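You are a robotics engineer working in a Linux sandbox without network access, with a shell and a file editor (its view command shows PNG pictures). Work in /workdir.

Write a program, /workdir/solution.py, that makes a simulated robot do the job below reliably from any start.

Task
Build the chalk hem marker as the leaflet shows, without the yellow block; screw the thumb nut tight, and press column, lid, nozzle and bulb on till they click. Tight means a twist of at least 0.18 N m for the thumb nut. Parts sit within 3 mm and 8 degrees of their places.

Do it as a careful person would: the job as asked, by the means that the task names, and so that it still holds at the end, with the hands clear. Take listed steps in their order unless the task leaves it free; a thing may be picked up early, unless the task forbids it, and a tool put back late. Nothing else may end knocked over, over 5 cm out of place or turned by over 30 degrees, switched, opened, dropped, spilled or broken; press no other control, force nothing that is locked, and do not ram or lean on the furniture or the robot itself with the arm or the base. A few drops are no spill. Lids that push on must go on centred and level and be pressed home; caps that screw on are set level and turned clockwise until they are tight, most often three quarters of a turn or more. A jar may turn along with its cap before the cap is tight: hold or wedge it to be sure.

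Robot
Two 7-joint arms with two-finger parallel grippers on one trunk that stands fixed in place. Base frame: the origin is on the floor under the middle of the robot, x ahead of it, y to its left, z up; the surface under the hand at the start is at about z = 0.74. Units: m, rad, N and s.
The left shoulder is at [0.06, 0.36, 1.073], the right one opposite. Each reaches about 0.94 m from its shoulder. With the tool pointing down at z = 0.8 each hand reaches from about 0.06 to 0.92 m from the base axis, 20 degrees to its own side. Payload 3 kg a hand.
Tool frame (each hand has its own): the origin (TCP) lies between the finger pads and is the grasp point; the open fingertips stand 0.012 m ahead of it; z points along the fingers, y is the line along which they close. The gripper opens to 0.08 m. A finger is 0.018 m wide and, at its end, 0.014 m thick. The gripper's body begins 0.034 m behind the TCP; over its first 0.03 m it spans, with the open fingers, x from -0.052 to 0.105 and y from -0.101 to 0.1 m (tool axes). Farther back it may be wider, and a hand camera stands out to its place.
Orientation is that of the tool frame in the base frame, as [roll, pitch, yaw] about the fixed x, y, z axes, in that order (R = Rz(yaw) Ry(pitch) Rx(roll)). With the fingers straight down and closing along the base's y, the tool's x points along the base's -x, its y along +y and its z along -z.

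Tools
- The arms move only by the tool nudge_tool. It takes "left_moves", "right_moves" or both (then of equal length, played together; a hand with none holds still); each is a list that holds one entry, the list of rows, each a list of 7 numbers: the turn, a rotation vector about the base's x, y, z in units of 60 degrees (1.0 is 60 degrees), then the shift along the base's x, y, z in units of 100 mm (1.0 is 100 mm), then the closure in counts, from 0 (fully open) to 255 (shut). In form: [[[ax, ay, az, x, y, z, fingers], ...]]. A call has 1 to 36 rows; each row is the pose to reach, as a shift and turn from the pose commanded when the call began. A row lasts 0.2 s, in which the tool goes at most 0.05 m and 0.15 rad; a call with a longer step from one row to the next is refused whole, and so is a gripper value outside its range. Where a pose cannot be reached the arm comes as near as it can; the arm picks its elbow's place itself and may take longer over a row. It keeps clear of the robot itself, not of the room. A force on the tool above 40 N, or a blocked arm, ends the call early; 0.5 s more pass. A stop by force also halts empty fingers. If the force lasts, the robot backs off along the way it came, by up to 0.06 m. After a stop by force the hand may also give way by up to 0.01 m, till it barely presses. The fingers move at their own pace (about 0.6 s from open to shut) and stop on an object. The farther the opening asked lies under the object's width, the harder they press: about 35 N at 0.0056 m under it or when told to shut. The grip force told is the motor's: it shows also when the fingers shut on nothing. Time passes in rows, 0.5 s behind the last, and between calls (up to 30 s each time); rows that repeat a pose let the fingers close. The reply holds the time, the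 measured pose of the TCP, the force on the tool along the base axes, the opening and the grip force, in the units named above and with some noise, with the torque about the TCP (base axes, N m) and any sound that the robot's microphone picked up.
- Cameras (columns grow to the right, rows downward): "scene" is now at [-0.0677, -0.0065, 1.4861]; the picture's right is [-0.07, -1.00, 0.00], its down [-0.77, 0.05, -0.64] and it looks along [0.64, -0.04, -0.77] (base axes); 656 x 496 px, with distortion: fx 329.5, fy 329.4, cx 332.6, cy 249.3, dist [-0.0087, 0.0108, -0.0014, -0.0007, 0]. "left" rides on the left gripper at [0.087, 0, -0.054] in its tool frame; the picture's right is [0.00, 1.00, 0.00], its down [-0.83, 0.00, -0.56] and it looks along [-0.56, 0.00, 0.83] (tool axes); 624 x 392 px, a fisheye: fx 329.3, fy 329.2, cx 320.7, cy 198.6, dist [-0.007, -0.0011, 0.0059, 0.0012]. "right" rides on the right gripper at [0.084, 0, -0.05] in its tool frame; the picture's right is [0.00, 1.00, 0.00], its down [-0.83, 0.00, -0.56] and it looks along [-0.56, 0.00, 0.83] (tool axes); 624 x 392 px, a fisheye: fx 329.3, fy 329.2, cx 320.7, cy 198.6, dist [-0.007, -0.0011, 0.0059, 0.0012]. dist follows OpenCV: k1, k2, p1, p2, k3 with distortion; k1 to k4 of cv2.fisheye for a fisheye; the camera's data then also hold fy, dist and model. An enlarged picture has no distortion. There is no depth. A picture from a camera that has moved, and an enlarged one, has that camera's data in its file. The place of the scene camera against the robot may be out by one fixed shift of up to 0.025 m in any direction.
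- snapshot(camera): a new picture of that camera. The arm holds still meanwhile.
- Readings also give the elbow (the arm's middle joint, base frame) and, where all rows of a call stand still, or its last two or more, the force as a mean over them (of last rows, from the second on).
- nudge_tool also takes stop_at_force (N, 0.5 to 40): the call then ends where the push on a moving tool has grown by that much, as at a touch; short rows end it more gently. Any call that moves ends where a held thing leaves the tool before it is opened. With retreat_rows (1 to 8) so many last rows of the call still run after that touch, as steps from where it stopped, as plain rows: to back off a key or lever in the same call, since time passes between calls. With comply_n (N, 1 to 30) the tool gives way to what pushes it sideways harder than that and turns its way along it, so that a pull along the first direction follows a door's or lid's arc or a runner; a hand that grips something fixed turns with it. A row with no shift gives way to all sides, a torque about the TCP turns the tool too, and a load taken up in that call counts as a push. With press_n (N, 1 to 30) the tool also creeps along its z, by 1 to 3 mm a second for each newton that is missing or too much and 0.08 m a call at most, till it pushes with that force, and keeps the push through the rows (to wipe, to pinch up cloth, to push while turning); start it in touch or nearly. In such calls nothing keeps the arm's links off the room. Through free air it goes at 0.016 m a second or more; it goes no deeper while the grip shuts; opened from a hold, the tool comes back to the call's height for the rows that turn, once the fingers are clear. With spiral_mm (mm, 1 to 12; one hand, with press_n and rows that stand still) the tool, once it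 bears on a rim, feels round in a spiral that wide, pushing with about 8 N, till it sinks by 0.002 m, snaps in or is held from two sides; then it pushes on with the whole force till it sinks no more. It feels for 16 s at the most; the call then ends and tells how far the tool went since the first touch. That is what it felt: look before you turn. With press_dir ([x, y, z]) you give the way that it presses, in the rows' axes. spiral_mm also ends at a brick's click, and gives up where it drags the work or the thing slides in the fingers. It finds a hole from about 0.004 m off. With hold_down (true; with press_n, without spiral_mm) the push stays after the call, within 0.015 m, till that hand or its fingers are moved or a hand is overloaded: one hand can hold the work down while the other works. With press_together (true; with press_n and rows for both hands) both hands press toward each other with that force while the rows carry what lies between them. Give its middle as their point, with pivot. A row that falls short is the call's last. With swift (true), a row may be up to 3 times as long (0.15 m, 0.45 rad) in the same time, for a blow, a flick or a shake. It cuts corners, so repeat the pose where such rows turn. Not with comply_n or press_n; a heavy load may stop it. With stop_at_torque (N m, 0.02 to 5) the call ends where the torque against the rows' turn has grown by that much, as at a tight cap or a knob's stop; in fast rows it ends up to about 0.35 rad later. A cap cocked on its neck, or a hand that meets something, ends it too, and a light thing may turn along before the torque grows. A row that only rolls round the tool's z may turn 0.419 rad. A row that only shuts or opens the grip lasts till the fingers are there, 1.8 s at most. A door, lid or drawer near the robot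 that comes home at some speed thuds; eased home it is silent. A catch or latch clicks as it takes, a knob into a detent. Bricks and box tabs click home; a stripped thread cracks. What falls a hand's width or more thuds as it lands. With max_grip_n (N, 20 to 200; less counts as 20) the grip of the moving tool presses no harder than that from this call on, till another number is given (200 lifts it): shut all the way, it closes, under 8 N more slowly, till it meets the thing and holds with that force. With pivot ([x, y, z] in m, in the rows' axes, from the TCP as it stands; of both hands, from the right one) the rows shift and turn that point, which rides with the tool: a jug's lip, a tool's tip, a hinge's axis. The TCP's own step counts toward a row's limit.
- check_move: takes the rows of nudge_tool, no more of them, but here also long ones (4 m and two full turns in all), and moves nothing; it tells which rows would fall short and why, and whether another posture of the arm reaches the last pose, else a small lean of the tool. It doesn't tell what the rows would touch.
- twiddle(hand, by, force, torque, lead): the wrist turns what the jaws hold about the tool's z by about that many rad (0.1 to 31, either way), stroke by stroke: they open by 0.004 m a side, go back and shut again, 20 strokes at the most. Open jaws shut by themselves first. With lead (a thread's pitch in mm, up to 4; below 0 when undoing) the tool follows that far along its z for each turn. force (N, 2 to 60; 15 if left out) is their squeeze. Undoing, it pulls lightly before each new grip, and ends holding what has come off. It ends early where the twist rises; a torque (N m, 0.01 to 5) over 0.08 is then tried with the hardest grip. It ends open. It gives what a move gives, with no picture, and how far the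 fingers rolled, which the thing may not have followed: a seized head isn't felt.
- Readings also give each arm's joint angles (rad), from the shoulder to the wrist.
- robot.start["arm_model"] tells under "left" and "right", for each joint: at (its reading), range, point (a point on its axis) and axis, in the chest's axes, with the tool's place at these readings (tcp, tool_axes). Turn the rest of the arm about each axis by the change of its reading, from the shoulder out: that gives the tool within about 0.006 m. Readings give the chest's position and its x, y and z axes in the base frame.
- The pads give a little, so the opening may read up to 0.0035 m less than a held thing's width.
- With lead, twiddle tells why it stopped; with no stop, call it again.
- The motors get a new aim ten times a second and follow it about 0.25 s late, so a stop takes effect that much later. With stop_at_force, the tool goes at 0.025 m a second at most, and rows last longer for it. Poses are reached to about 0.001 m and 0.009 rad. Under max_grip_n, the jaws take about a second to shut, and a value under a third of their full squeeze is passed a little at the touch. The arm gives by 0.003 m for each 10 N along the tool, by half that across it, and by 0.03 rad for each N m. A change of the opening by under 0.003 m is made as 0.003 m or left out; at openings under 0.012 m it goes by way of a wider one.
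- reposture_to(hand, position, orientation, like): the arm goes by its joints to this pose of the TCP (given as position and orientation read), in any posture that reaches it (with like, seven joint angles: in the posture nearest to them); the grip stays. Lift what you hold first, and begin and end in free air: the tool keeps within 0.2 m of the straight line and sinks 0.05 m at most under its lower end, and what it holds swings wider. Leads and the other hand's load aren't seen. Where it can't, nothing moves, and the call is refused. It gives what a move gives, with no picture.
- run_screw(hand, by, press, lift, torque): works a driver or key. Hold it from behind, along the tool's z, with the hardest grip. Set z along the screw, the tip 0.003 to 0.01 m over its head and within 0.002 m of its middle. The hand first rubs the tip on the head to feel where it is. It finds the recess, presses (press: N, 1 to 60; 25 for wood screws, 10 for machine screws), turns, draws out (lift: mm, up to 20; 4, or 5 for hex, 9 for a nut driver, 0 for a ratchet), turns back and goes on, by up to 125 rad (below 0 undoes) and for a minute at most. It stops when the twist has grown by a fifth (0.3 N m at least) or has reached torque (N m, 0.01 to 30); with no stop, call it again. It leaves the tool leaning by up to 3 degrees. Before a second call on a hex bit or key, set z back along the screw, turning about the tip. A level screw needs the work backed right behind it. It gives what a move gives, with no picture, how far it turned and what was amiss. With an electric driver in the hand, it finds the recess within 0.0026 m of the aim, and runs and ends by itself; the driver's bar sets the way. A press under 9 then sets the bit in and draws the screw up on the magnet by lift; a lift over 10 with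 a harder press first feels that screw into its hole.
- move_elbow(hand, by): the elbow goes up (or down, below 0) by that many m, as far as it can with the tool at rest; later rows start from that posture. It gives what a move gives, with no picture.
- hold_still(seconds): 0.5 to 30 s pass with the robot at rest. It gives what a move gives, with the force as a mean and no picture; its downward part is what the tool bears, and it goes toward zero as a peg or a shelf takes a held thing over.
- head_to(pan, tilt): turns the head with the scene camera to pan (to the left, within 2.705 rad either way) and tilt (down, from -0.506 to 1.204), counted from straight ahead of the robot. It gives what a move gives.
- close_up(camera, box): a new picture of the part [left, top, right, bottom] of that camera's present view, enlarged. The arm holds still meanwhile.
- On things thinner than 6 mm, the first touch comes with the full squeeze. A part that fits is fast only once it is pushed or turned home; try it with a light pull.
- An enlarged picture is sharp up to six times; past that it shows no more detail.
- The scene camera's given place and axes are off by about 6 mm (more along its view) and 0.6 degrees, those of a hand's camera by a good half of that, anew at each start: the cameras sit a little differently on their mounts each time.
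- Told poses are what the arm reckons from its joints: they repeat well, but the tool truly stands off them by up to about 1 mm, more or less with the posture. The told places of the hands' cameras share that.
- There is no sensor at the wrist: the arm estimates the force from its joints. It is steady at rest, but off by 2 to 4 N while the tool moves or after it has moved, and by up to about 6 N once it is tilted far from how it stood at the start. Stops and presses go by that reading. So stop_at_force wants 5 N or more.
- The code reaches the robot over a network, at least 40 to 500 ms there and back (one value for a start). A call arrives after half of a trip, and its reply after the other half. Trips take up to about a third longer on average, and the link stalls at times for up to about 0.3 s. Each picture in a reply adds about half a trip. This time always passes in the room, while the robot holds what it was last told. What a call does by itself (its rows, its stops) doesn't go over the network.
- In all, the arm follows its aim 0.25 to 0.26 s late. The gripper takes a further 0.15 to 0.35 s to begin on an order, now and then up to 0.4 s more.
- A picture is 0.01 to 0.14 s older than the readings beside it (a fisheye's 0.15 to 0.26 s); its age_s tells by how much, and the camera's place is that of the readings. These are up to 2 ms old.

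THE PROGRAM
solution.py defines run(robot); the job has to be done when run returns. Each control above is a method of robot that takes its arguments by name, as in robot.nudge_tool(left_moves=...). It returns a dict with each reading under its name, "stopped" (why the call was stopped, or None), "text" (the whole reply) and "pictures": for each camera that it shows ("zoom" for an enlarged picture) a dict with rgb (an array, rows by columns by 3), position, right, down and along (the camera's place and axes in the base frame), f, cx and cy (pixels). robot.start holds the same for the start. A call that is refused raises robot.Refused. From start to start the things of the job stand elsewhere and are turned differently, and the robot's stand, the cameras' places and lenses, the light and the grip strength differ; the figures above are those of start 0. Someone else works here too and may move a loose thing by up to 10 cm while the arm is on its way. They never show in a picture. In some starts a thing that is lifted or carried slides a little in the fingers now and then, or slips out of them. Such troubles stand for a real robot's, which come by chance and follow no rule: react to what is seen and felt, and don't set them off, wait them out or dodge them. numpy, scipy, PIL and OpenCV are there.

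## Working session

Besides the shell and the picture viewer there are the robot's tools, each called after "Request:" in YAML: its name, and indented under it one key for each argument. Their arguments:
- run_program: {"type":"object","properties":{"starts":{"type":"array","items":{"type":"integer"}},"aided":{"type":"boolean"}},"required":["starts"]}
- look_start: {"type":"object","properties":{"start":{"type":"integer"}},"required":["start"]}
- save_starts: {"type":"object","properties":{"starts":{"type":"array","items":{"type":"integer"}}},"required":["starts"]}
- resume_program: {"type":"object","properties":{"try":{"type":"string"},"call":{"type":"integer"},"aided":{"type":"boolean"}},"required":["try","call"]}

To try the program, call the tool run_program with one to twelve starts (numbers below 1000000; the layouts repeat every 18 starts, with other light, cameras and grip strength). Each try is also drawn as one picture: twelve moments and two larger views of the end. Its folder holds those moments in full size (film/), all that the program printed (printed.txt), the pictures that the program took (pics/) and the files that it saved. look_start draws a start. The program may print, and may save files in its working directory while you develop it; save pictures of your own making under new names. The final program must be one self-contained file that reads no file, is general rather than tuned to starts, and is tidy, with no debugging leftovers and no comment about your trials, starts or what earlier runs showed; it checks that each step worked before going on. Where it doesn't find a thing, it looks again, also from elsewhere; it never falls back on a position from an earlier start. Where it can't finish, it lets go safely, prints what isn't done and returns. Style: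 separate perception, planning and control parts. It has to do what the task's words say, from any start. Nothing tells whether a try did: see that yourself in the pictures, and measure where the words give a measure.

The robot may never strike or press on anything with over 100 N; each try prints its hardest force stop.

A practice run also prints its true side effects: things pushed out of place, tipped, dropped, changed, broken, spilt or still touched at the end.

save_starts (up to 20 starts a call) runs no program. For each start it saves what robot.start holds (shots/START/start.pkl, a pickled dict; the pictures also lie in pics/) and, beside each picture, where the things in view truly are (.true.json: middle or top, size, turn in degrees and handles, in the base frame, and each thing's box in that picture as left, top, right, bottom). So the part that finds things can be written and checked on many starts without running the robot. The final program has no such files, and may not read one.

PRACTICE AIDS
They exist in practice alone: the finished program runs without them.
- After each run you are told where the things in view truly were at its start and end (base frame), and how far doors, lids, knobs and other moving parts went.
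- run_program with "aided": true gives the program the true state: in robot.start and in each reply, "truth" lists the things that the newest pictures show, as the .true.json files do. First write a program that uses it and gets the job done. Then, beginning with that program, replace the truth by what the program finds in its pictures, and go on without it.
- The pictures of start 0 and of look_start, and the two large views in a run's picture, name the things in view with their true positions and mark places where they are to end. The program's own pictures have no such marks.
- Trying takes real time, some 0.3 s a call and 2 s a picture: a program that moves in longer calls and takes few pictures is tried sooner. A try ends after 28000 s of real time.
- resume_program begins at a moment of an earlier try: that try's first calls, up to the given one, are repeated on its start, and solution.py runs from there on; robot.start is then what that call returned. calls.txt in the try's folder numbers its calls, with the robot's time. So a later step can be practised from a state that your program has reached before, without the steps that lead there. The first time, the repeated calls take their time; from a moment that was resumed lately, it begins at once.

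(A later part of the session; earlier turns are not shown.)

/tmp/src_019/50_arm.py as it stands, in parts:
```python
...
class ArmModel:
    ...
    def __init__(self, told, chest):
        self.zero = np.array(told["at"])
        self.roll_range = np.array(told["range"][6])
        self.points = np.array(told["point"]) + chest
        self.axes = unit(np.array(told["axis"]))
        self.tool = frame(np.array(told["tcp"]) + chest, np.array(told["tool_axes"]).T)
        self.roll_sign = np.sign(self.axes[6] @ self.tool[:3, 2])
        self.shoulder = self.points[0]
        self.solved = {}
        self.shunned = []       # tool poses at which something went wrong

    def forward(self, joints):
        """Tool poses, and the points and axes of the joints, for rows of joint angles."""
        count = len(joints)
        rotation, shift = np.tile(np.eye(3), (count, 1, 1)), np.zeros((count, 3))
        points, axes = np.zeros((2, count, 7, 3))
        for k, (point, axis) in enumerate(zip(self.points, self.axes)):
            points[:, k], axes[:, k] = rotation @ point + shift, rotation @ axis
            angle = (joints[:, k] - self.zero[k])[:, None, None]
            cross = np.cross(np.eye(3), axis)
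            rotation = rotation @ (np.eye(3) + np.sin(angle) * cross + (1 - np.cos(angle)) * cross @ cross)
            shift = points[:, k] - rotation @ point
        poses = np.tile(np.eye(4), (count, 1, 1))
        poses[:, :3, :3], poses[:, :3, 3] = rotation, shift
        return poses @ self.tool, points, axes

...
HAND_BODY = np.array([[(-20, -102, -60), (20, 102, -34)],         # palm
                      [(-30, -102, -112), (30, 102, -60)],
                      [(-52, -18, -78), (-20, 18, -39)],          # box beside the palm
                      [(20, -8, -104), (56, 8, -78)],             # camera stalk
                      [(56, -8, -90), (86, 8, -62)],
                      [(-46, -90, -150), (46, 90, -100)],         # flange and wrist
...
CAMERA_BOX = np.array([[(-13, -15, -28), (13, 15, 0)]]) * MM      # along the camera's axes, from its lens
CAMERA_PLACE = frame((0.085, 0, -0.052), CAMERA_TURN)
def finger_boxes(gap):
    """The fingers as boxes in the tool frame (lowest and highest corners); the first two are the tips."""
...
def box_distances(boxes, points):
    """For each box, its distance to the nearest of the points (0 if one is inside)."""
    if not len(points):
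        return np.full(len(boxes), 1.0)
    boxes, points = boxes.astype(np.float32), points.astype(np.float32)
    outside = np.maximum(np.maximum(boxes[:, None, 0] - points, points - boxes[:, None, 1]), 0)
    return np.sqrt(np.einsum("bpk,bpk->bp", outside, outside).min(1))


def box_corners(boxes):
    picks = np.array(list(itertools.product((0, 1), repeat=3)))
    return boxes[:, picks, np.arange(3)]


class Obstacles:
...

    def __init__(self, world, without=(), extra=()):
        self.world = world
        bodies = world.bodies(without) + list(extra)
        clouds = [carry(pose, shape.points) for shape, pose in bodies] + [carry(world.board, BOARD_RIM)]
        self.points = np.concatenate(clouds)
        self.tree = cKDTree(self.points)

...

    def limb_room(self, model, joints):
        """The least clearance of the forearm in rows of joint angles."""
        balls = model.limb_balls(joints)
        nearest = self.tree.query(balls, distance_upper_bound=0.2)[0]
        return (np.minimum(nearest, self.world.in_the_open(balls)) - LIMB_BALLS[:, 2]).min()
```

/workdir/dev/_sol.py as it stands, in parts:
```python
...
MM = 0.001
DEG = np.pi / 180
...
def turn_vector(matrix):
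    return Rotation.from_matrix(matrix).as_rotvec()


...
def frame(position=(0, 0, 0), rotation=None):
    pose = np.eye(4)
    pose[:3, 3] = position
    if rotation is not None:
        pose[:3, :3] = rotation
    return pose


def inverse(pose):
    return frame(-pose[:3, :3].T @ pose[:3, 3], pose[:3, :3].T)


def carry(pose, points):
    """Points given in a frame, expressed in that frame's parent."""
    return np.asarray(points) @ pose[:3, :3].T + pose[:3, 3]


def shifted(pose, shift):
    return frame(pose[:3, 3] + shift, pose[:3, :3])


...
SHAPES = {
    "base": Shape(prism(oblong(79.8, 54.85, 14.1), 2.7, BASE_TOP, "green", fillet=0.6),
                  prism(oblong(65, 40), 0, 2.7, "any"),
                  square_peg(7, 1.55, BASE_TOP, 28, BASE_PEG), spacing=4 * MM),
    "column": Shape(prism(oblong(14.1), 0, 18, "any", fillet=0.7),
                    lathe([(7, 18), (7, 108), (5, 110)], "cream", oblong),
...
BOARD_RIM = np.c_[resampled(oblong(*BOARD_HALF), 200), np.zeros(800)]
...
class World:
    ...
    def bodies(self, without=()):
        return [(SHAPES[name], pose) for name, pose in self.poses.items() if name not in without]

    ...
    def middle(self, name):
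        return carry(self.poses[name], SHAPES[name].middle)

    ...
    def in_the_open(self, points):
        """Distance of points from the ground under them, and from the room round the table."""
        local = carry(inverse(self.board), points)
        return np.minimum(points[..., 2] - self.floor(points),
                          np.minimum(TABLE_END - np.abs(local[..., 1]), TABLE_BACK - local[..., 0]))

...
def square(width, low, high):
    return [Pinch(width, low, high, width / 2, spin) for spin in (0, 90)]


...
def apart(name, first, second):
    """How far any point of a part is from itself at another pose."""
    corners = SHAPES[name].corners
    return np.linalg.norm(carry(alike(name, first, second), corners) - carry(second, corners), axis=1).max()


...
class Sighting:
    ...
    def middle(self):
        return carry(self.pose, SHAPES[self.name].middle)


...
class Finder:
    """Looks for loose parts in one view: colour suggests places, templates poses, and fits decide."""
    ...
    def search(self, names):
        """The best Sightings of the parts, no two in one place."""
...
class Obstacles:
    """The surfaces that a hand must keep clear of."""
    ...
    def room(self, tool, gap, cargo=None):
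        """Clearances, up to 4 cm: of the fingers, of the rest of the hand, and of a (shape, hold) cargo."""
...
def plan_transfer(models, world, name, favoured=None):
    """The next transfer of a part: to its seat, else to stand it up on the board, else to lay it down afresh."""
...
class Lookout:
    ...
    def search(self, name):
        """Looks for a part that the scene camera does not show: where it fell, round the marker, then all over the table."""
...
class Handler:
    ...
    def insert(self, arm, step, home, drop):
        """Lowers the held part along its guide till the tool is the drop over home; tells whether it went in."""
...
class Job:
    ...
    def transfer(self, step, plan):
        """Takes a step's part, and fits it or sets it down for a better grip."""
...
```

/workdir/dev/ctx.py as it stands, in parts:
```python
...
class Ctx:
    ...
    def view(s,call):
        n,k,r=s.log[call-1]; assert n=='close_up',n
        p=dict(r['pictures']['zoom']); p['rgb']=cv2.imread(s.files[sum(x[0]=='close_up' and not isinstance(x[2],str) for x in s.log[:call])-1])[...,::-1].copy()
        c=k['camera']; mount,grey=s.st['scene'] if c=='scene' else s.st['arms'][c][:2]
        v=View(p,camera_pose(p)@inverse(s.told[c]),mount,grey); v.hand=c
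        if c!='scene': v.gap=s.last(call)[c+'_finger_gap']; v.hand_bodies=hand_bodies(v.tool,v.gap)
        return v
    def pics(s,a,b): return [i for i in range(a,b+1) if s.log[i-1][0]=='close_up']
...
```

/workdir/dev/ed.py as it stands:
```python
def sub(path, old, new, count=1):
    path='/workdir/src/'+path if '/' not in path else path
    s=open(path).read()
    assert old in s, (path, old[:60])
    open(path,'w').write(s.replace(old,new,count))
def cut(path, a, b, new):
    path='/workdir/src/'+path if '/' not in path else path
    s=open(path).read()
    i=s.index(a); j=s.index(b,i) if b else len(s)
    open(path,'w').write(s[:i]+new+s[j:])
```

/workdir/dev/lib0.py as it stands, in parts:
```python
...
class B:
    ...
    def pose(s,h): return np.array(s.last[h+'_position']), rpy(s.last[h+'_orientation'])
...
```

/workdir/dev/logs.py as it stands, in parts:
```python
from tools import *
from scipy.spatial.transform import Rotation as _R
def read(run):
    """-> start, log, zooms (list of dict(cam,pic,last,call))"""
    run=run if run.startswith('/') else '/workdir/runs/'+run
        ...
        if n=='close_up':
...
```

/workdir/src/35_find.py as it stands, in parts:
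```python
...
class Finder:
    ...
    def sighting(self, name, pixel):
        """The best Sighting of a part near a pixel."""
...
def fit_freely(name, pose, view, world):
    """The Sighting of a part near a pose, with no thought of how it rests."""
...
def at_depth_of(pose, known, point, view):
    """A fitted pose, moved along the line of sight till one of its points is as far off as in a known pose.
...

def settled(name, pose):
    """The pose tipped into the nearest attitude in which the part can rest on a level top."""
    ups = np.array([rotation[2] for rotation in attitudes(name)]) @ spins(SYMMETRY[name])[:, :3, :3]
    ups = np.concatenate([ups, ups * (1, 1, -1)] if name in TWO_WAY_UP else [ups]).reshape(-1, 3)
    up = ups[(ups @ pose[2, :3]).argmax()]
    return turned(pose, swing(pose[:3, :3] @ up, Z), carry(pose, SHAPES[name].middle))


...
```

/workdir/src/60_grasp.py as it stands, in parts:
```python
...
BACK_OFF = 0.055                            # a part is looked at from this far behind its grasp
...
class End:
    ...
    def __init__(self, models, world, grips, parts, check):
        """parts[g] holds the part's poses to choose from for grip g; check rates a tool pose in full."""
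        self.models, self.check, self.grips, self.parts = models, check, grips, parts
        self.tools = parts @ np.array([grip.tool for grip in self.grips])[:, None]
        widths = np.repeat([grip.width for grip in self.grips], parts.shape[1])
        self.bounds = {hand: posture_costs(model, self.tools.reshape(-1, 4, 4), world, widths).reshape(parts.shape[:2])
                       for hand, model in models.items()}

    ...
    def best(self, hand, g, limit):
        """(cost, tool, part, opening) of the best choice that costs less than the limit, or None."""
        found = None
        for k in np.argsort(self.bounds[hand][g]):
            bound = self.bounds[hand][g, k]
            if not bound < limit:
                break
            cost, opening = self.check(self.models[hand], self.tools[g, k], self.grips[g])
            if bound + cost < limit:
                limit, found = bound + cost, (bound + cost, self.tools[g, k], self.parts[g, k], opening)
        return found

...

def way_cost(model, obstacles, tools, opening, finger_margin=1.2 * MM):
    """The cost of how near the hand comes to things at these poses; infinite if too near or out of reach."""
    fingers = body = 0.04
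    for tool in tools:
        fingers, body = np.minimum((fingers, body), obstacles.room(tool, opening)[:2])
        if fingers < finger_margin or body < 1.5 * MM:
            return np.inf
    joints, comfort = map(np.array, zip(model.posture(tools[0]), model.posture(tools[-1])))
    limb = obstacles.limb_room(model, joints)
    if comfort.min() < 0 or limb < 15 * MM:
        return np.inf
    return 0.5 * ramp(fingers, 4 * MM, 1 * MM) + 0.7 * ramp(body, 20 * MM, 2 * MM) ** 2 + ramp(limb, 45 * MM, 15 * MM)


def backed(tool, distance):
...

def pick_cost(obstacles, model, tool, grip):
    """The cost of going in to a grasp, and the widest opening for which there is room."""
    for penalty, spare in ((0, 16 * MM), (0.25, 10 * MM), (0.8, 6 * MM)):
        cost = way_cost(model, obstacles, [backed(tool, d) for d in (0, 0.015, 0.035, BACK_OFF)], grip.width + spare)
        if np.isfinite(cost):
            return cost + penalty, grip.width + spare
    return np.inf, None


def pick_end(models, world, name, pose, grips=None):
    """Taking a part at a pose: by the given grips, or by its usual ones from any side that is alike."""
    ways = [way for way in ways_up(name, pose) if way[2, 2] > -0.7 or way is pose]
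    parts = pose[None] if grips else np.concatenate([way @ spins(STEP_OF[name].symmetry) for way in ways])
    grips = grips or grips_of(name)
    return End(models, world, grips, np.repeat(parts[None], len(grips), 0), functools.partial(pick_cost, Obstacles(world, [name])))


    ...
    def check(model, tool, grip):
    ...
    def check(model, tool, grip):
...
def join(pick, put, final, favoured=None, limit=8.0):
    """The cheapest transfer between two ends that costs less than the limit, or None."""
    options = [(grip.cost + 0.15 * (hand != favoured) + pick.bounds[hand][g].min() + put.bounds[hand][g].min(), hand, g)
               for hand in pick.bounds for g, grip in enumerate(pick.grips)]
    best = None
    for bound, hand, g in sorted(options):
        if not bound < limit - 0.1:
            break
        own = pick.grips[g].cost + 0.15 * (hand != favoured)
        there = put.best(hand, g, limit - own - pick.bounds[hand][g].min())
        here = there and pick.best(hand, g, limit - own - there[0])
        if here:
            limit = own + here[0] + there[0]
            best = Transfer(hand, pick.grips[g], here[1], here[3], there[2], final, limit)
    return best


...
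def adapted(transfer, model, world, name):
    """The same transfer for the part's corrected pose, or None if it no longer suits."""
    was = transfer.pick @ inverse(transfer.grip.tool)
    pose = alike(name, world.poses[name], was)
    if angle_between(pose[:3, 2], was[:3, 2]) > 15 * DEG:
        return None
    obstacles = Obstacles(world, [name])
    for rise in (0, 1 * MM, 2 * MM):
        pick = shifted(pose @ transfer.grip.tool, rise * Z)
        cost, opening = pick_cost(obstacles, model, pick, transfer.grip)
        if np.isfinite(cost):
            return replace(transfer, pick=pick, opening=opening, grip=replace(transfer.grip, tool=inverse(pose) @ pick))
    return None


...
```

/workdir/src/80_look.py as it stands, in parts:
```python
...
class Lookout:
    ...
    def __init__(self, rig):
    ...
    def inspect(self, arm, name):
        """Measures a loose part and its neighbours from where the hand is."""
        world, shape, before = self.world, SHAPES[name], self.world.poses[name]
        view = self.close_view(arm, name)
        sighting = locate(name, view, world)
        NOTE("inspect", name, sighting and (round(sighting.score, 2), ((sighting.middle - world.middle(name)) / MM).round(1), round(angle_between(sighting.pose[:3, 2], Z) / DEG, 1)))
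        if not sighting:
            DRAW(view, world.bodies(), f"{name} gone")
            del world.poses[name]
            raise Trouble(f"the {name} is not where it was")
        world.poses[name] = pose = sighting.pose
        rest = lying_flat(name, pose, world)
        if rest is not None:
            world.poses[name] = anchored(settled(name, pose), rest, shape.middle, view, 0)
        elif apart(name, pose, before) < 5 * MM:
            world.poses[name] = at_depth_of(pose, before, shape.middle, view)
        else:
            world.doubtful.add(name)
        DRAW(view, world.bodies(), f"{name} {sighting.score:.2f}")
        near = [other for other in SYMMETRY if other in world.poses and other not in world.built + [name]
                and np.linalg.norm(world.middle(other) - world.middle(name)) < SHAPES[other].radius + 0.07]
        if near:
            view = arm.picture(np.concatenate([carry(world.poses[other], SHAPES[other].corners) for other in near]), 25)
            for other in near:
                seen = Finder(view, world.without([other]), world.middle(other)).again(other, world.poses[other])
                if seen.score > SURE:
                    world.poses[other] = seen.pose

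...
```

```bash
cd /workdir && export OMP_NUM_THREADS=1 OPENBLAS_NUM_THREADS=1 && python3 - <<'EOF'
import sys; sys.path.insert(0,'dev')
from ed import *
sub('60_grasp.py','''def way_cost(model, obstacles, tools, opening, finger_margin=1.2 * MM):''','''def way_cost(model, obstacles, tools, opening, finger_margin=1.2 * MM, least_comfort=0.0):''')
sub('60_grasp.py','''    if comfort.min() < 0 or limb < 15 * MM:''','''    if comfort.min() < least_comfort or limb < 15 * MM:''')
sub('60_grasp.py','''def pick_cost(obstacles, model, tool, grip):
    """The cost of going in to a grasp, and the widest opening for which there is room."""
    for penalty, spare in ((0, 16 * MM), (0.25, 10 * MM), (0.8, 6 * MM)):
        cost = way_cost(model, obstacles, [backed(tool, d) for d in (0, 0.015, 0.035, BACK_OFF)], grip.width + spare)
''','''def pick_cost(obstacles, model, tool, grip, **margins):
    """The cost of going in to a grasp, and the widest opening for which there is room."""
    way = [backed(tool, distance) for distance in (0, 0.015, 0.035, BACK_OFF)]
    for penalty, spare in ((0, 16 * MM), (0.25, 10 * MM), (0.8, 6 * MM)):
        cost = way_cost(model, obstacles, way, grip.width + spare, **margins)
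''')
cut('60_grasp.py','''    obstacles = Obstacles(world, [name])
    for rise in (0, 1 * MM, 2 * MM):''','''        if np.isfinite(cost):
            return replace(transfer''','''    obstacles, picks = Obstacles(world, [name]), [pose @ transfer.grip.tool]
    if np.linalg.norm(turn_vector(pose[:3, :3] @ was[:3, :3].T)) < 5 * DEG:
        picks.append(frame(picks[0][:3, 3], transfer.pick[:3, :3]))
    for pick in [shifted(pick, rise * MM * Z) for pick in picks for rise in (0, 1, 2)]:
        cost, opening = pick_cost(obstacles, model, pick, transfer.grip, least_comfort=-0.07)
''')
sub('80_look.py','''        elif apart(name, pose, before) < 5 * MM:
            world.poses[name] = at_depth_of(pose, before, shape.middle, view)
        else:
            world.doubtful.add(name)
''','''        elif (steady := as_before(name, before, sighting, view, world)) is not None:
            world.poses[name] = steady
        else:
            world.doubtful.add(name)
''')
sub('35_find.py','''def settled(name, pose):''','''def as_before(name, known, sighting, view, world):
    """A part's known pose made finer by a Sighting of it, or None if the view shows it to lie otherwise."""
    for fit in (sighting, fit_freely(name, known, view, world)):
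        steady = at_depth_of(fit.pose, known, SHAPES[name].middle, view)
        if fit.score > 0.85 * sighting.score and apart(name, steady, known) < 5 * MM and apart(name, fit.pose, known) < 0.012:
            return steady
    return None


def settled(name, pose):''')
EOF
./build.sh dev/tail.py && timeout 500 python3 dev/t48.py 022_start38 79 2>&1 | tail -20
```

```text
  File "/workdir/dev/_sol.py", line 2826, in work
    self.transfer(step, plan_transfer)
    ~~~~~~~~~~~~~^^^^^^^^^^^^^^^^^^^^^
  File "/workdir/dev/_sol.py", line 2836, in transfer
    self.handler.grasp(arm, step.name, transfer)
    ~~~~~~~~~~~~~~~~~~^^^^^^^^^^^^^^^^^^^^^^^^^^
  File "/workdir/dev/_sol.py", line 2579, in grasp
    blocked = arm.creep(transfer.pick, TOUCH) and not arm.near(transfer.pick, 2 * MM)
              ~~~~~~~~~^^^^^^^^^^^^^^^^^^^^^^
  File "/workdir/dev/_sol.py", line 2114, in creep
    return bool(self.follow(straight(self.aim, goal, step), settle, stop_at_force=force)["stopped"])
                ~~~~~~~~~~~^^^^^^^^^^^^^^^^^^^^^^^^^^^^^^^^^^^^^^^^^^^^^^^^^^^^^^^^^^^^^
  File "/workdir/dev/_sol.py", line 2092, in follow
    reply = self.link.call("nudge_tool", **{f"{self.hand}_moves": [self.rows(batch)]}, **options)
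  File "/workdir/dev/_sol.py", line 2006, in call
    reply = getattr(self.robot, name)(**arguments)
  File "/workdir/dev/rp.py", line 19, in g
    if n!=name: raise Diverged((s.i,n,name))
                ^^^^^^^^^^^^^^^^^^^^^^^^^^^^
rp.Diverged: (54, 'move_elbow', 'nudge_tool')
```

```bash
cd /workdir && export OMP_NUM_THREADS=1 OPENBLAS_NUM_THREADS=1 && timeout 500 python3 dev/t48.py 022_start38 79 2>/dev/null | tail -9; python3 dev/tr.py '021_start45' 3 40 | cut -c1-200; grep -n "plan sieve" runs/021_start45/notes.txt | cut -c1-200
```

```text
    was room [40. 40.] comfort [0.6  0.59] limb 246.0 
    now room [40. 40.] comfort [0.6  0.59] limb 246.0
Looking again: the part slipped out of the right hand.
45 column ok doubt True d2.7 -0.3 2.8 r-0.5 4.3 2.4 | pick d2.5 3.7 -4.5 r-0.5 4.3 2.4 
    was room [ 6.6 33.6] comfort [0.33 0.24] limb 172.5 
    now room [ 1.8 30. ] comfort [ 0.01 -1.  ] limb 177.1
52 column ok doubt False d1.5 0.6 -2.5 r-0.5 -0.0 -0.5 | pick d1.5 -0.2 -2.5 r-0.5 -0.0 -0.5 
    was room [ 2.7 26.4] comfort [0.14 0.14] limb 174.1 
    now room [ 1.7 23.9] comfort [0.15 0.11] limb 171.4
## 021_start45
   [259] plan sieve right True 0.6 slant 0 0 tcp [ 0.  0. 16.]
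   [262] inspect sieve (0.82, ([-0.5, -0.4, -0.2]), 0.2)
   [266] grasp sieve False 0.0185 27.8 d-0.2 0.1 -0.0 r0.3 -0.2 -0.0
   [269] TROUBLE the part slipped out of the right hand

  ! 269 [] stopped in row 21 (right hand): the held thing left the tool; the commanded pose is now the measured one thud
94:[259] plan sieve right True 0.6 slant 0 0 tcp [ 0.  0. 16.]
102:[285] plan sieve right True 3.3 slant 56 56 tcp [ 5.   0.  16.4]
104:[288] plan sieve right True 3.4 slant 54 56 tcp [ 5.   0.  20.4]
106:[290] plan sieve right True 3.1 slant 41 45 tcp [-4.2  0.  19.2]
108:[294] plan sieve right True 3.4 slant 56 56 tcp [ 5.   0.  18.4]
111:[303] plan sieve right True 3.1 slant 40 45 tcp [-6.4  0.  17.4]
```

```bash
cd /workdir && cat dev/ctx.py | head -60; cat dev/tail.py; cat src/28_steps.py
```

```text
"""Ctx(run, part): world/models at a checkpoint; .view(call) gives the View of that close_up call."""
from logs import *
import os
if not os.environ.get('NOLOAD'): S=load(79)
import _sol as S
from _sol import *
np.set_printoptions(linewidth=200,legacy='1.25',suppress=True)
def DELTA(a,b): return 'd%s r%s'%(' '.join('%.1f'%v for v in (b-a)[:3,3]*1e3),' '.join('%.1f'%v for v in turn_vector(b[:3,:3]@a[:3,:3].T)/DEG))
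_logs={}
class Ctx:
    def __init__(s,run,part):
        s.dir='/workdir/runs/'+run; st=s.st=pickle.load(open(s.dir+'/cp_%s.pkl'%part.split()[0],'rb'))
        if run not in _logs: _logs.clear(); _logs[run]=pickle.load(open(s.dir+'/log.pkl','rb'))
        s.start,s.log=_logs[run]; s.files=sorted(glob.glob(s.dir+'/pics/*_zoom.png'))
        s.world=w=World(st['board']); w.poses=dict(st['poses']); w.built=list(st['built']); w.doubtful=set(st['doubtful'])
        s0=st['start']; s.models={h:ArmModel(s0['arm_model'][h],np.array(s0['chest position'])) for h in HANDS}
        s.told={h:inverse(toolpose(s0,h))@camera_pose(s0['pictures'][h]) for h in HANDS}; s.told['scene']=camera_pose(s0['pictures']['scene'])
        s.notes=open(s.dir+'/notes.txt').read().splitlines()
    def last(s,call): return next(r for n,k,r in s.log[:call][::-1] if not isinstance(r,str) and 'left_position' in r)
    def view(s,call):
        n,k,r=s.log[call-1]; assert n=='close_up',n
        p=dict(r['pictures']['zoom']); p['rgb']=cv2.imread(s.files[sum(x[0]=='close_up' and not isinstance(x[2],str) for x in s.log[:call])-1])[...,::-1].copy()
        c=k['camera']; mount,grey=s.st['scene'] if c=='scene' else s.st['arms'][c][:2]
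        v=View(p,camera_pose(p)@inverse(s.told[c]),mount,grey); v.hand=c
        if c!='scene': v.gap=s.last(call)[c+'_finger_gap']; v.hand_bodies=hand_bodies(v.tool,v.gap)
        return v
    def pics(s,a,b): return [i for i in range(a,b+1) if s.log[i-1][0]=='close_up']
def show(items,out='/tmp/m.png',cols=4,w=400):
    sheet([overlay(S,v,b,crop=False,count=200) for v,b,l in items],out,cols,w,[l for v,b,l in items])


# ---- development only ----
import pickle as _pickle, time as _time, traceback as _tb
class _Recorder:
    def __init__(s, robot):
        s._r=robot; s.start=robot.start; s.Refused=robot.Refused; s.log=[]; s.base=0; s.t0=_time.time()
    def __getattr__(s,name):
        f=getattr(s._r,name)
        def g(**k):
            try: r=f(**k)
            except s.Refused as e:
                s.log.append((name,k,str(e))); raise
            q=dict(r); q['pictures']={c:{a:b for a,b in p.items() if a!='rgb'} for c,p in r.get('pictures',{}).items()}
            s.log.append((name,k,q))
            if r.get('clock',0)>_CAP: raise SystemError('time cap')
            return r
        return g
_run=run
_CAP=1700
TRIES=6
def run(robot):
    rec=_Recorder(robot)
    globals()['REC']=rec
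    try: _run(rec)
    finally:
        _pickle.dump((rec.start,rec.log),open('log.pkl','wb'))
        print('real %.0f s, cpu %.0f s'%(_time.time()-rec.t0,_time.process_time()))
_N=[0]
def NOTE(*a):
    with open('notes.txt','a') as f: print('[%d]'%(len(REC.log)+REC.base),*a,file=f)
def DELTA(a,b):
    return 'd%s r%s'%(' '.join('%.1f'%v for v in (b-a)[:3,3]*1e3),' '.join('%.1f'%v for v in turn_vector(b[:3,:3]@a[:3,:3].T)/DEG))
def EXTRA(r): return {k:(v[:70] if isinstance(v,str) and k=='stopped' and 'force on the tool changed' in v else v) for k,v in r.items() if not k.startswith(('left_','right_','chest','head','pictures','text','clock','truth','stopped in','left joints','right joints')) and v is not None}
SOUND=EXTRA
def DRAW(view,bodies,label):
    im=np.ascontiguousarray(np.clip(view.image*1.2,0,255).astype(np.uint8))
    for i,(sh,T) in enumerate(bodies):
        if len(sh.edge_ends)<3 or sh is SHAPES['leaflet'] or not view.inside(view.project(carry(T,sh.probes))).any(): continue
        l=outline(sh,T,view,[b for j,b in enumerate(bodies) if j!=i],count=150)
        for q,r in zip(l.pixels,l.rim): cv2.circle(im,(int(q[0]*16),int(q[1]*16)),16,(0,255,0) if r else (255,0,255),-1,cv2.LINE_AA,4)
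    im=np.ascontiguousarray(im[::-1,::-1]); cv2.putText(im,label,(5,28),0,.9,(255,255,0),2,cv2.LINE_AA)
    cv2.imwrite('d%03d_%d.jpg'%(len(REC.log)+REC.base,_N[0]),im[...,::-1]); _N[0]+=1
_do=Job.do
def _do_marked(self,step,troubled=False):
    r=self.rig
    st=dict(start=r.link.robot.start,readings={k:v for k,v in r.link.readings.items() if k!='pictures'},board=r.world.board,poses=r.world.poses,built=r.world.built,doubtful=r.world.doubtful,scene=(r.scene.mount,r.scene.grey),
        arms={h:(a.camera.mount,a.camera.grey,a.aim,a.opening) for h,a in r.arms.items()},call=len(REC.log)+REC.base,fast=self.handler.fast)
    if step.name in r.world.built: return
    if 1:
        _pickle.dump(st,open('cp_%s.pkl'%step.name.split()[0],'wb')); NOTE('=====',step.name,'t=%.0f'%r.link.readings['clock'])
    _do(self,step,troubled)
Job.do=_do_marked
def _RESUME_HOOK(job,st): pass
np.set_printoptions(legacy='1.25',suppress=True)
ROUND = 24      # the symmetry that stands for a round thing


@dataclass
class Pinch:
    """Two faces by which the pads may take a part (lengths in mm)."""
    width: float
    low: float              # the stretch of the part's height that they cover
    high: float
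    breadth: float = 0      # half their breadth; 0 on a round part
    spin: float = 0         # the pads close along the part's y, turned so many degrees about its z
    tip: float = 0          # and tipped by so many toward its z


@dataclass
class Step:
    """One step of the leaflet (lengths in mm)."""
    name: str
    on: str                 # the part that takes it
    place: tuple            # its origin in that part's frame
    entry: float            # how far over its place it first meets what guides it
    symmetry: int           # how many turns about its axis leave it alike
    pinches: list
    drops: tuple = (0,)     # how far it may slide down its guide once it is let go; the first is preferred
    fixing: str = "rests"   # or "clicks", or "screws"
    righting: float = 20    # let go with this lean (degrees), it settles on its foot

    @property
    def play(self):
        """By how much (m) the part may fall short when it has gone in as far as it goes freely."""
        return {"rests": 2.5, "clicks": 5, "screws": 8.5}[self.fixing] * MM


def square(width, low, high):
    return [Pinch(width, low, high, width / 2, spin) for spin in (0, 90)]


STEPS = [
    Step("column", "base", (*BASE_PEG, 14), 14, 4, square(14, 70, 101)[:1], fixing="clicks", righting=0),
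    Step("blue block", "column", (0, 0, 18), 107, 4, square(26, 0, 28)[:1], drops=(48,)),
    Step("red block", "column", (0, 0, 46), 79, 4, square(26, 0, 14)[:1], drops=(34,)),
    Step("carriage", "column", (0, 0, 60), 65, 1, square(28, 12, 30), drops=(4,), righting=10),
    Step("sleeve", "column", (0, 0, 90), 35, 4, square(24, 0, 22)[:1]),
    Step("nut", "column", (0, 0, 112), 13, ROUND, [Pinch(29.5, 0, 11)], fixing="screws", righting=30),
    Step("jar", "carriage", (*CUP, 5), 10, ROUND, [Pinch(32, 12, 34)], righting=10),
    Step("sieve", "jar", (0, 0, 26), 16, ROUND, [Pinch(19.6, 1, 13)], drops=(13,), righting=30),
    Step("lid", "jar", (0, 0, 34), 8, ROUND, [Pinch(34.4, 0, 14)], fixing="clicks", righting=30),
    Step("nozzle", "carriage", (*NOZZLE_PEG, 5), 10, 1,
         square(18, 16, 49) + [Pinch(49, 15.5, 33.5, 9, spin, 90) for spin in (0, 90)], fixing="clicks", righting=5),
    Step("pipe", "carriage", (-44, -16, 46), 8, 2, [Pinch(12, 10, 18, 10, 90), Pinch(54, 10, 18, 4)],
         drops=(0, 3), righting=0),
    Step("bulb", "carriage", (*BULB_PEG, 5), 10, ROUND,
         [Pinch(38, 30, 41), Pinch(39.5, 31, 40, tip=25), Pinch(39.5, 31, 40, tip=-25), Pinch(56, 24, 32, 4, tip=90)],
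         fixing="clicks", righting=0),
]
STEP_OF = {step.name: step for step in STEPS}
SYMMETRY = {"base": 1, "yellow block": 4, **{step.name: step.symmetry for step in STEPS}}
SOFT = ("bulb",)
TWO_WAY_UP = ("blue block", "red block", "yellow block", "sleeve", "nut")
MAIN_COLOUR = {name: COLOURS[np.bincount(SHAPES[name].point_colours)[1:].argmax() + 1] for name in SYMMETRY}
MAIN_COLOUR["jar"] = "blue"


def spins(symmetry):
    """The poses about z that leave a part of this symmetry alike."""
    return np.array([frame(rotation=turn(2 * np.pi * k / symmetry * Z)) for k in range(symmetry)])


def nearest_spin(pose, symmetry, like):
    """The same part, with its frame spun to agree best with another frame."""
    local = pose[:3, :3].T @ like[:3, :3]
    angle = np.arctan2(local[1, 0] - local[0, 1], local[0, 0] + local[1, 1])
    if symmetry != ROUND:
        angle = np.round(angle * symmetry / (2 * np.pi)) * 2 * np.pi / symmetry
    return pose @ frame(rotation=turn(angle * Z))


def seat_of(step, world):
    """Where a step's part belongs, going by the parts that take it."""
    seat = world.poses[step.on] @ frame(np.array(step.place) * MM)
    if step.name == "pipe":
        ends = [carry(world.poses[name], (0, 0, SHAPES[name].corners[:, 2].max())) for name in ("lid", "nozzle")]
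        middle = np.mean(ends, 0)
        rotation = swing(seat[:3, 1], unit(ends[0] - ends[1])) @ seat[:3, :3]
        return frame(middle - step.entry * MM * rotation[:, 2], rotation)
    return seat


def guide_spots(step, world):
    """For each part that takes a step's part, points round the top of its peg or mouth."""
    seat = seat_of(step, world)
    top = carry(seat, step.entry * MM * Z)
    spots = {}
    for name in ("lid", "nozzle") if step.name == "pipe" else (step.on,):
        points = carry(world.poses[name], SHAPES[name].corners)
        points = points[np.abs(points[:, 2] - top[2]) < 2.5 * MM]
        spots[name] = points[np.linalg.norm(points - top, axis=1) < (0.04 if step.name == "pipe" else 0.021)]
    return spots


def ways_up(name, pose):
    """A part's pose, and that pose turned over if the part is alike both ways up."""
    return [pose] + [pose @ turned(np.eye(4), turn(np.pi * X), SHAPES[name].middle)] * (name in TWO_WAY_UP)


def alike(name, pose, like):
    """The pose of the same lying part that is nearest to another, going by the part's symmetry."""
    return nearest_spin(max(ways_up(name, pose), key=lambda way: way[:3, 2] @ like[:3, 2]), SYMMETRY[name], like)


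def apart(name, first, second):
    """How far any point of a part is from itself at another pose."""
    corners = SHAPES[name].corners
    return np.linalg.norm(carry(alike(name, first, second), corners) - carry(second, corners), axis=1).max()


def midway(name, first, second):
    second, middle = alike(name, second, first), SHAPES[name].middle
    rotation = turn(turn_vector(second[:3, :3] @ first[:3, :3].T) / 2) @ first[:3, :3]
    return frame((carry(first, middle) + carry(second, middle)) / 2 - rotation @ middle, rotation)
```

```bash
cd /workdir && export OMP_NUM_THREADS=1 OPENBLAS_NUM_THREADS=1 && sed -n 94,125p runs/021_start45/notes.txt | cut -c1-220; cat runs/021_start45/printed.txt | tail -5; sed -n 1,40p dev/t20.py
```

```text
[259] plan sieve right True 0.6 slant 0 0 tcp [ 0.  0. 16.]
[262] inspect sieve (0.82, array([-0.5, -0.4, -0.2]), 0.2)
[266] grasp sieve False 0.0185 27.8 d-0.2 0.1 -0.0 r0.3 -0.2 -0.0
[269] TROUBLE the part slipped out of the right hand
[277] refresh 0.9 {'bulb': (0.96, 1), 'yellow block': (0.96, 2), 'nozzle': (0.94, 0), 'lid': (0.9, 0), 'pipe': (0.86, 2), 'sieve': (0.68, False)} missing []
[279] marker 0.76 208 d-1.0 -0.3 0.2 r-0.0 0.1 -0.0
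[280] on guide 0.0 d0.3 0.0 0.4 r-0.0 0.9 -0.0
[285] study sieve [(0.7, 0), (0.78, 0)] d0.7 -0.4 0.3 r-0.0 -0.2 0.2
[285] plan sieve right True 3.3 slant 56 56 tcp [ 5.   0.  16.4]
[288] inspect sieve (0.41, array([0. , 0.6, 0.2]), 2.6)
[288] plan sieve right True 3.4 slant 54 56 tcp [ 5.   0.  20.4]
[290] inspect sieve (0.38, array([-0.4, -0.1,  0.1]), 5.4)
[290] plan sieve right True 3.1 slant 41 45 tcp [-4.2  0.  19.2]
[294] inspect sieve (0.77, array([ 0.3, -1.3,  0.1]), 0.5)
[294] plan sieve right True 3.4 slant 56 56 tcp [ 5.   0.  18.4]
[297] inspect sieve (0.51, array([-0.1, -0.5, -0.6]), 178.2)
[303] study sieve [(0.89, 11), (0.83, 0)] d0.8 3.4 0.9 r10.9 -1.6 -0.1
[303] plan sieve right True 3.1 slant 40 45 tcp [-6.4  0.  17.4]
[306] inspect sieve (0.74, array([0.2, 1.1, 0.1]), 2.7)
[309] grasp sieve False 0.0182 28.0 d0.2 0.1 0.4 r-0.0 0.0 0.0
[313] held sieve 0.89 d0.3 -0.3 0.3 r0.3 -2.4 0.1 gap 0.0182
[314] guide jar 0.89 354 d0.6 0.2 0.0 r0.0 -0.0 -0.0
[317] down False d0.5 -0.4 12.9 r-0.0 -0.1 -0.1 [1.3, -0.5, -1.8] None
[320] seated sieve 0.84 0.57 127 d0.1 0.0 0.8 r0.2 -0.1 -0.0
[320] ===== lid t=785
[320] plan lid right True 0.3 slant 0 0 tcp [ 0.  0. 15.]
[322] inspect lid (0.84, array([ 2. , -1.2,  0.9]), 0.1)
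[325] grasp lid False 0.0337 28.3 d0.7 -0.0 -0.3 r-0.1 -0.1 -0.2
[329] held lid 0.86 d-0.1 -0.0 -0.1 r0.1 0.0 -0.2 gap 0.0337
[330] guide jar 0.88 312 d0.6 0.3 0.0 r-0.0 0.0 -0.0
[333] down True d0.6 0.6 0.8 r0.0 0.1 -0.1 [0.4, -0.8, 0.8] None
[334] press 22 d0.4 0.3 -1.2 r0.2 -0.2 -0.1 [-0.1, 0.0, 1.6] snap
Looking again: the part slipped out of the right hand.
The hem marker is built.
real 4166 s, cpu 1823 s
from ctx import *
def why(c,name):
    models,w=c.models,c.world; pose=w.poses[name]
    print('==',name,'mid',w.middle(name).round(3),'in board',carry(inverse(w.board),w.middle(name)).round(3),'z',pose[:3,2].round(2),'y',pose[:3,1].round(2),'low',(carry(pose,SHAPES[name].corners)[:,2]).min().round(4),'base',w.middle('base').round(2),'leaflet',w.poses['leaflet'][:3,3].round(3),round(heading(w.poses['leaflet'])/DEG))
    own=carry(pose,SHAPES[name].points)
    print('  near',{o:round(cKDTree(carry(w.poses[o],SHAPES[o].points)).query(own)[0].min()*1e3) for o in w.poses if o!=name and cKDTree(carry(w.poses[o],SHAPES[o].points)).query(own)[0].min()<0.06})
    pick=pick_end(models,w,name,pose)
    for h in HANDS:
        fin=[g for g in range(len(pick.grips)) if np.isfinite(pick.bounds[h][g].min())]
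        ok=[(g,r) for g in fin for r in [pick.best(h,g,20)] if r]
        lean=lambda g:round(angle_between(pick.grips[g].tool[:3,2],-Z)/DEG)
        print('  ',h,'bounds ok',len(fin),'of',len(pick.grips),'pick ok',len(ok),sorted({(round(r[0]),lean(g),round(pick.grips[g].width*1e3)) for g,r in ok})[:8])
        if fin and not ok:
            ob=Obstacles(w,[name]); R=[]
            for g in fin:
                for k in np.flatnonzero(np.isfinite(pick.bounds[h][g])):
                    T=pick.tools[g,k]; R.append((*np.min([ob.room(backed(T,d),pick.grips[g].width+0.006)[:2] for d in (0,.015,.035,.055)],0),ob.limb_room(models[h],models[h].posture(T)[0]),lean(g),angle_between(T[:3,2],-Z)/DEG))
            R=np.array(R); R[:,:3]*=1e3; print('     best (fingers, body, limb, lean, slant)',R[np.argsort(-np.min(R[:,:3]-(1.2,1.5,15),1))[:3]].round(1).tolist())
def studied(c,name,calls):
    w=c.world; vs=[c.view(k) for k in calls]; out=[]
    for v in vs:
        s=locate(name,v,w); out.append(fit_freely(name,s.pose,v,w))
    w.poses[name]=midway(name,out[0].pose,out[1].pose); return vs
if __name__=='__main__':
    items=[]
    c=Ctx('019_start23','pipe'); c.world.doubtful.add('pipe'); vs=studied(c,'pipe',c.pics(297,300)); why(c,'pipe'); items+=[(v,c.world.bodies(),'23') for v in vs]
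    c=Ctx('019_start24','bulb'); vs=studied(c,'bulb',c.pics(346,350)); why(c,'bulb'); items+=[(v,c.world.bodies(),'24') for v in vs]
    show(items)
```

```bash
cd /workdir && export OMP_NUM_THREADS=1 OPENBLAS_NUM_THREADS=1 && cat > dev/t49.py <<'EOF'
from t20 import *
import time, cProfile, pstats
c=Ctx('021_start45','sieve'); w=c.world
r=c.log[284][2]
v=c.view(c.pics(283,285)[-1])
del w.poses['sieve']
s=Finder(v,w,w.middle('base')).search(['sieve'])['sieve']; w.poses['sieve']=s.pose
print(s.score,carry(inverse(w.poses['base']),s.middle).round(3))
t=time.time(); pr=cProfile.Profile(); pr.enable()
tr=plan_transfer(c.models,w,'sieve','right'); pr.disable()
print(time.time()-t,tr.final,tr.cost)
pstats.Stats(pr).sort_stats('cumtime').print_stats(18)
EOF
cd dev && timeout 570 python3 t49.py 2>&1 | cut -c1-150 | grep -v '^$' | head -32
```

```text
0.752723330028458 [0.077 0.003 0.021]
462.372935295105 True 3.271402076087869
         138586552 function calls in 462.373 seconds
   Ordered by: cumulative time
   List reduced from 212 to 18 due to restriction <18>
   ncalls  tottime  percall  cumtime  percall filename:lineno(function)
        1    0.001    0.001  462.373  462.373 /workdir/dev/_sol.py:1898(plan_transfer)
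     2503    0.252    0.000  458.616    0.183 /workdir/dev/_sol.py:1738(best)
    74532    1.089    0.000  455.258    0.006 /workdir/dev/_sol.py:1754(way_cost)
        9    0.027    0.003  410.424   45.603 /workdir/dev/_sol.py:1836(join)
    88489   30.874    0.000  376.136    0.004 /workdir/dev/_sol.py:1455(room)
    20711    0.404    0.000  305.653    0.015 /workdir/dev/_sol.py:1772(pick_cost)
   265467   61.326    0.000  303.090    0.001 /workdir/dev/_sol.py:1448(_distances)
   266745   84.069    0.000  120.939    0.000 /workdir/dev/_sol.py:1424(box_distances)
     4616    0.024    0.000  105.182    0.023 /workdir/dev/_sol.py:1820(check)
  2266794  101.332    0.000  101.332    0.000 {method 'reduce' of 'numpy.ufunc' objects}
     4008    5.243    0.001   72.003    0.018 /workdir/dev/_sol.py:1343(solve)
    12286    0.098    0.000   71.458    0.006 /workdir/dev/_sol.py:1374(posture)
   130391   15.840    0.000   54.029    0.000 /workdir/dev/_sol.py:1328(forward)
        1    0.000    0.000   48.260   48.260 /workdir/dev/_sol.py:1750(possible)
        1    0.000    0.000   48.260   48.260 {built-in method builtins.any}
      186    0.001    0.000   48.260    0.259 /workdir/dev/_sol.py:1751(<genexpr>)
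```

```bash
cd /workdir && export OMP_NUM_THREADS=1 OPENBLAS_NUM_THREADS=1 && grep -n "box_distances\|\.points\b" src/50_arm.py src/55_route.py src/60_grasp.py src/80_look.py src/85_handle.py | grep -v "shape.points\|SHAPES" ; python3 - <<'EOF'
import sys; sys.path.insert(0,'dev')
from ed import *
sub('50_arm.py','''    boxes, points = boxes.astype(np.float32), points.astype(np.float32)
    outside = np.maximum(np.maximum(boxes[:, None, 0] - points, points - boxes[:, None, 1]), 0)
    return np.sqrt(np.einsum("bpk,bpk->bp", outside, outside).min(1))
''','''    boxes, points = boxes.astype(np.float32)[..., None], np.ascontiguousarray(points.T, np.float32)
    outside = np.maximum(np.maximum(boxes[:, 0] - points, points - boxes[:, 1]), 0)
    return np.sqrt(np.square(outside).sum(1).min(1))
''')
cut('50_arm.py','''    def __init__(self, world, without=(), extra=()):''','''    def limb_room(''','''    def __init__(self, world, without=()):
        clouds = [carry(pose, shape.points) for shape, pose in world.bodies(without)]
        points = np.concatenate(clouds + [carry(world.board, BOARD_RIM)])
        self.world, self.tree = world, cKDTree(points)
        self.cloud = np.r_[points.T, [np.ones(len(points))]].astype(np.float32)

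    def clearance(self, boxes, pose):
        """The least distance, up to 4 cm, of boxes in a frame from anything."""
        above = self.world.in_the_open(carry(pose, box_corners(boxes))).min()
        local = inverse(pose)[:3].astype(np.float32) @ self.cloud
        low, high = np.float32([boxes[:, 0].min(0) - 0.04, boxes[:, 1].max(0) + 0.04])[..., None]
        near = ((local > low) & (local < high)).all(0)
        return min(above, 0.04, box_distances(boxes, local.compress(near, 1).T).min())

    def room(self, tool, gap, cargo=None):
        """The clearances of the fingers, of the rest of the hand, and of a (shape, hold) cargo."""
        fingers = self.clearance(finger_boxes(gap), tool)
        body = min(self.clearance(HAND_BODY, tool), self.clearance(CAMERA_BOX, tool @ CAMERA_PLACE))
        if cargo is None:
            return fingers, body, 0.04
        shape, hold = cargo
        return fingers, body, self.clearance(np.array([[shape.corners.min(0), shape.corners.max(0)]]), tool @ hold)

''')
cut('60_grasp.py','''    for penalty, spare in ((0, 16 * MM), (0.25, 10 * MM), (0.8, 6 * MM)):''','''def pick_end(''','''    found = np.inf, None
    for penalty, spare in ((0.8, 6 * MM), (0.25, 10 * MM), (0, 16 * MM)):
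        cost = way_cost(model, obstacles, way, grip.width + spare, **margins)
        if not np.isfinite(cost):
            break
        found = cost + penalty, grip.width + spare
    return found


''')
sub('60_grasp.py','''        self.models, self.check, self.grips, self.parts = models, check, grips, parts
        self.tools = parts @ np.array([grip.tool for grip in self.grips])[:, None]
''','''        self.grips, self.parts = grips, parts
        self.tools = tools = parts @ np.array([grip.tool for grip in grips])[:, None]
        self.check = functools.lru_cache(None)(lambda hand, g, k: check(models[hand], tools[g, k], grips[g]))
''')
sub('60_grasp.py','''self.check(self.models[hand], self.tools[g, k], self.grips[g])''','''self.check(hand, g, k)''')
EOF
grep -n "Obstacles(" src/*.py | grep -v "Obstacles(world\(, \[name\]\)\?)\|Obstacles(self.world)"; ./build.sh dev/tail.py; cd dev && timeout 570 python3 t49.py 2>&1 | cut -c1-150 | grep -v '^$' | head -32
```

```text
src/50_arm.py:15:        self.points = np.array(told["point"]) + chest
src/50_arm.py:19:        self.shoulder = self.points[0]
src/50_arm.py:28:        for k, (point, axis) in enumerate(zip(self.points, self.axes)):
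src/50_arm.py:119:def box_distances(boxes, points):
src/50_arm.py:140:        self.points = np.concatenate(clouds)
src/50_arm.py:141:        self.tree = cKDTree(self.points)
src/50_arm.py:148:        return np.minimum(np.minimum(above, 0.04), box_distances(boxes, local[near]))
src/50_arm.py:152:        points = self.points[np.linalg.norm(self.points - carry(tool, (0, 0, -0.06)), axis=1) < 0.3]
src/60_grasp.py:38:    return (box_distances(finger_boxes(width + 3 * MM), points).min() > 0
src/60_grasp.py:39:            and box_distances(HAND_BODY, points).min() > 4 * MM)
src/85_handle.py:176:            pose = plan_upright(arm.model, arm.tool, point + FINGERTIP * Z, Obstacles(self.world, without), opening)
0.752723330028458 [0.077 0.003 0.021]
92.60517001152039 True 3.2713946986662
         123699394 function calls in 92.604 seconds
   Ordered by: cumulative time
   List reduced from 215 to 18 due to restriction <18>
   ncalls  tottime  percall  cumtime  percall filename:lineno(function)
        1    0.002    0.002   92.604   92.604 /workdir/dev/_sol.py:1898(plan_transfer)
     2504    0.071    0.000   89.280    0.036 /workdir/dev/_sol.py:1736(best)
    17185    0.025    0.000   89.190    0.005 /workdir/dev/_sol.py:1727(<lambda>)
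        9    0.021    0.002   87.524    9.725 /workdir/dev/_sol.py:1836(join)
    17225    0.187    0.000   87.443    0.005 /workdir/dev/_sol.py:1752(way_cost)
     4616    0.017    0.000   66.355    0.014 /workdir/dev/_sol.py:1820(check)
     4008    4.599    0.001   64.824    0.016 /workdir/dev/_sol.py:1343(solve)
    11586    0.069    0.000   64.172    0.006 /workdir/dev/_sol.py:1374(posture)
   130041   14.190    0.000   48.621    0.000 /workdir/dev/_sol.py:1328(forward)
    30132    0.120    0.000   17.875    0.001 /workdir/dev/_sol.py:1455(room)
     7109    0.080    0.000   17.837    0.003 /workdir/dev/_sol.py:1796(check)
    90396    6.902    0.000   17.230    0.000 /workdir/dev/_sol.py:1447(clearance)
     5793    2.115    0.000    5.075    0.001 /workdir/dev/_sol.py:1464(limb_room)
    96229    0.688    0.000    4.994    0.000 /workdir/dev/_sol.py:334(in_the_open)
     5460    0.018    0.000    4.972    0.001 /workdir/dev/_sol.py:1770(pick_cost)
```

```bash
cd /workdir && export OMP_NUM_THREADS=1 OPENBLAS_NUM_THREADS=1 && python3 - <<'EOF'
import sys; sys.path.insert(0,'dev')
from ed import *
sub('50_arm.py','''        self.tool = frame(np.array(told["tcp"])''','''        self.crosses = np.cross(np.eye(3), self.axes[:, None])      # the matrices of the cross products with them
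        self.tool = frame(np.array(told["tcp"])''')
sub('50_arm.py','''        for k, (point, axis) in enumerate(zip(self.points, self.axes)):''','''        for k, (point, axis, cross) in enumerate(zip(self.points, self.axes, self.crosses)):''')
sub('50_arm.py','''            cross = np.cross(np.eye(3), axis)
''','')
sub('60_grasp.py','''        there = put.best(hand, g, limit - own - pick.bounds[hand][g].min())
        here = there and pick.best(hand, g, limit - own - there[0])
        if here:''','''        here = pick.best(hand, g, limit - own - put.bounds[hand][g].min())
        there = here and put.best(hand, g, limit - own - here[0])
        if there:''')
EOF
./build.sh dev/tail.py; cd dev && timeout 570 python3 t49.py 2>&1 | cut -c1-150 | grep -v '^$' | head -14; cat t23.py
```

```text
0.752723330028458 [0.077 0.003 0.021]
23.459167957305908 True 3.2713946986662
         14699162 function calls in 23.459 seconds
   Ordered by: cumulative time
   List reduced from 215 to 18 due to restriction <18>
   ncalls  tottime  percall  cumtime  percall filename:lineno(function)
        1    0.001    0.001   23.459   23.459 /workdir/dev/_sol.py:1898(plan_transfer)
        9    0.015    0.002   20.396    2.266 /workdir/dev/_sol.py:1836(join)
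     1535    0.025    0.000   20.382    0.013 /workdir/dev/_sol.py:1736(best)
     7722    0.009    0.000   20.351    0.003 /workdir/dev/_sol.py:1727(<lambda>)
     8938    0.068    0.000   20.069    0.002 /workdir/dev/_sol.py:1752(way_cost)
     7472    0.026    0.000   18.483    0.002 /workdir/dev/_sol.py:1770(pick_cost)
     1178    1.414    0.001   10.467    0.009 /workdir/dev/_sol.py:1343(solve)
     3920    0.016    0.000    9.715    0.002 /workdir/dev/_sol.py:1374(posture)
"""coverage: parts dropped at awkward places"""
from logs import *
S=load(60)
from _sol import *
from multiprocessing import Pool
np.set_printoptions(linewidth=200,legacy='1.25',suppress=True)
W=pickle.load(open('worlds.pkl','rb'))
def setup(n,name):
    st=pickle.load(open('/workdir/shots/%d/start.pkl'%n,'rb'))
    models={h:ArmModel(st['arm_model'][h],np.array(st['chest position'])) for h in HANDS}
    w=World(W[n][0]); w.poses.update(W[n][1])
    for step in STEPS:
        if step.name==name: break
        w.poses[step.name]=seat_of(step,w); w.built.append(step.name)
    return models,w
def place(seed):
    r=np.random.default_rng(seed); n=int(r.integers(18)); name=r.choice(['bulb','bulb','pipe','pipe','nozzle','nozzle','sieve','lid','jar','nut','sleeve','red block','blue block','column'])
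    name=str(name); models,w=setup(n,name); kind=['leaflet','marker','deck'][seed%3]; sh=SHAPES[name]
    A=attitudes(name); others=Obstacles(w,[name]); tree=cKDTree(np.concatenate([carry(p,s.points) for s,p in w.bodies([name])]))
    for _ in range(4000):
        R=turn(r.uniform(0,6.3)*Z)@A[r.integers(len(A))]
        if kind=='leaflet': spot=carry(w.poses['leaflet'],(r.uniform(-.05,0),r.uniform(-.22,.22),0))
        else: spot=carry(w.poses['base'],(r.uniform(-.12,.12),r.uniform(-.1,.1),0))
        P=w.rested(sh,frame(spot-R@sh.middle,R))
        if kind=='deck':
            if np.any(np.abs(carry(inverse(w.poses['base']),spot)[:2])>(.065,.04)): continue
            P=shifted(P,(BASE_TOP*MM+0.0012)*Z)
        elif np.all(np.abs(carry(inverse(w.poses['base']),spot)[:2])<(.08,.055)): continue
        d=tree.query(carry(P,sh.points))[0].min()
        if kind=='deck':
            t2=cKDTree(np.concatenate([carry(p,s.points) for s,p in w.bodies([name,'base'])])); 
            if t2.query(carry(P,sh.points))[0].min()<0.003: continue
            P=shifted(P,-0.0012*Z)
        elif not 0.003<d<0.010: continue
        if poise(name,[P],w)[0]>0.95: w.poses[name]=P; return n,name,kind,models,w
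    return n,name,kind,None,None
def job(seed):
    n,name,kind,models,w=place(seed)
    if w is None: return None
    t0=time.time(); chain=[]; mid=w.middle(name).round(2); up=w.poses[name][2,2].round(1)
    for k in range(4):
        t=plan_transfer(models,w,name)
        if not t: chain.append('NONE'); break
        chain.append(('rough' if t.grip.give>0.003 and t.grip.give==0.5*t.grip.width else 'final' if t.final else 'put')+'%.1f'%t.cost)
        if t.final: break
        w.poses[name]=w.rested(SHAPES[name],settled(name,t.goal))
    return '%d L%d %s %s %s up%s %s %.0fs'%(seed,n,name,kind,mid,up,' '.join(chain),time.time()-t0)
if __name__=='__main__':
    with Pool(2) as p:
        for r in p.imap_unordered(job,[int(a) for a in sys.argv[2:]] if sys.argv[1]=='l' else range(int(sys.argv[1]),int(sys.argv[2]))):
            if r: print(r,flush=True)
```

```bash
cd /workdir/dev && export OMP_NUM_THREADS=1 OPENBLAS_NUM_THREADS=1 && sed -i 's/with Pool(2)/with Pool(1)/' t23.py && (nohup nice -n 19 python3 t23.py 0 120 > /tmp/cov.txt 2>&1 &) ; sleep 5; df -h /workdir | tail -1; du -sh /workdir/runs
```

```text
/dev/vda        252G  6.7G   75G   9% /
4.9G	/workdir/runs
```

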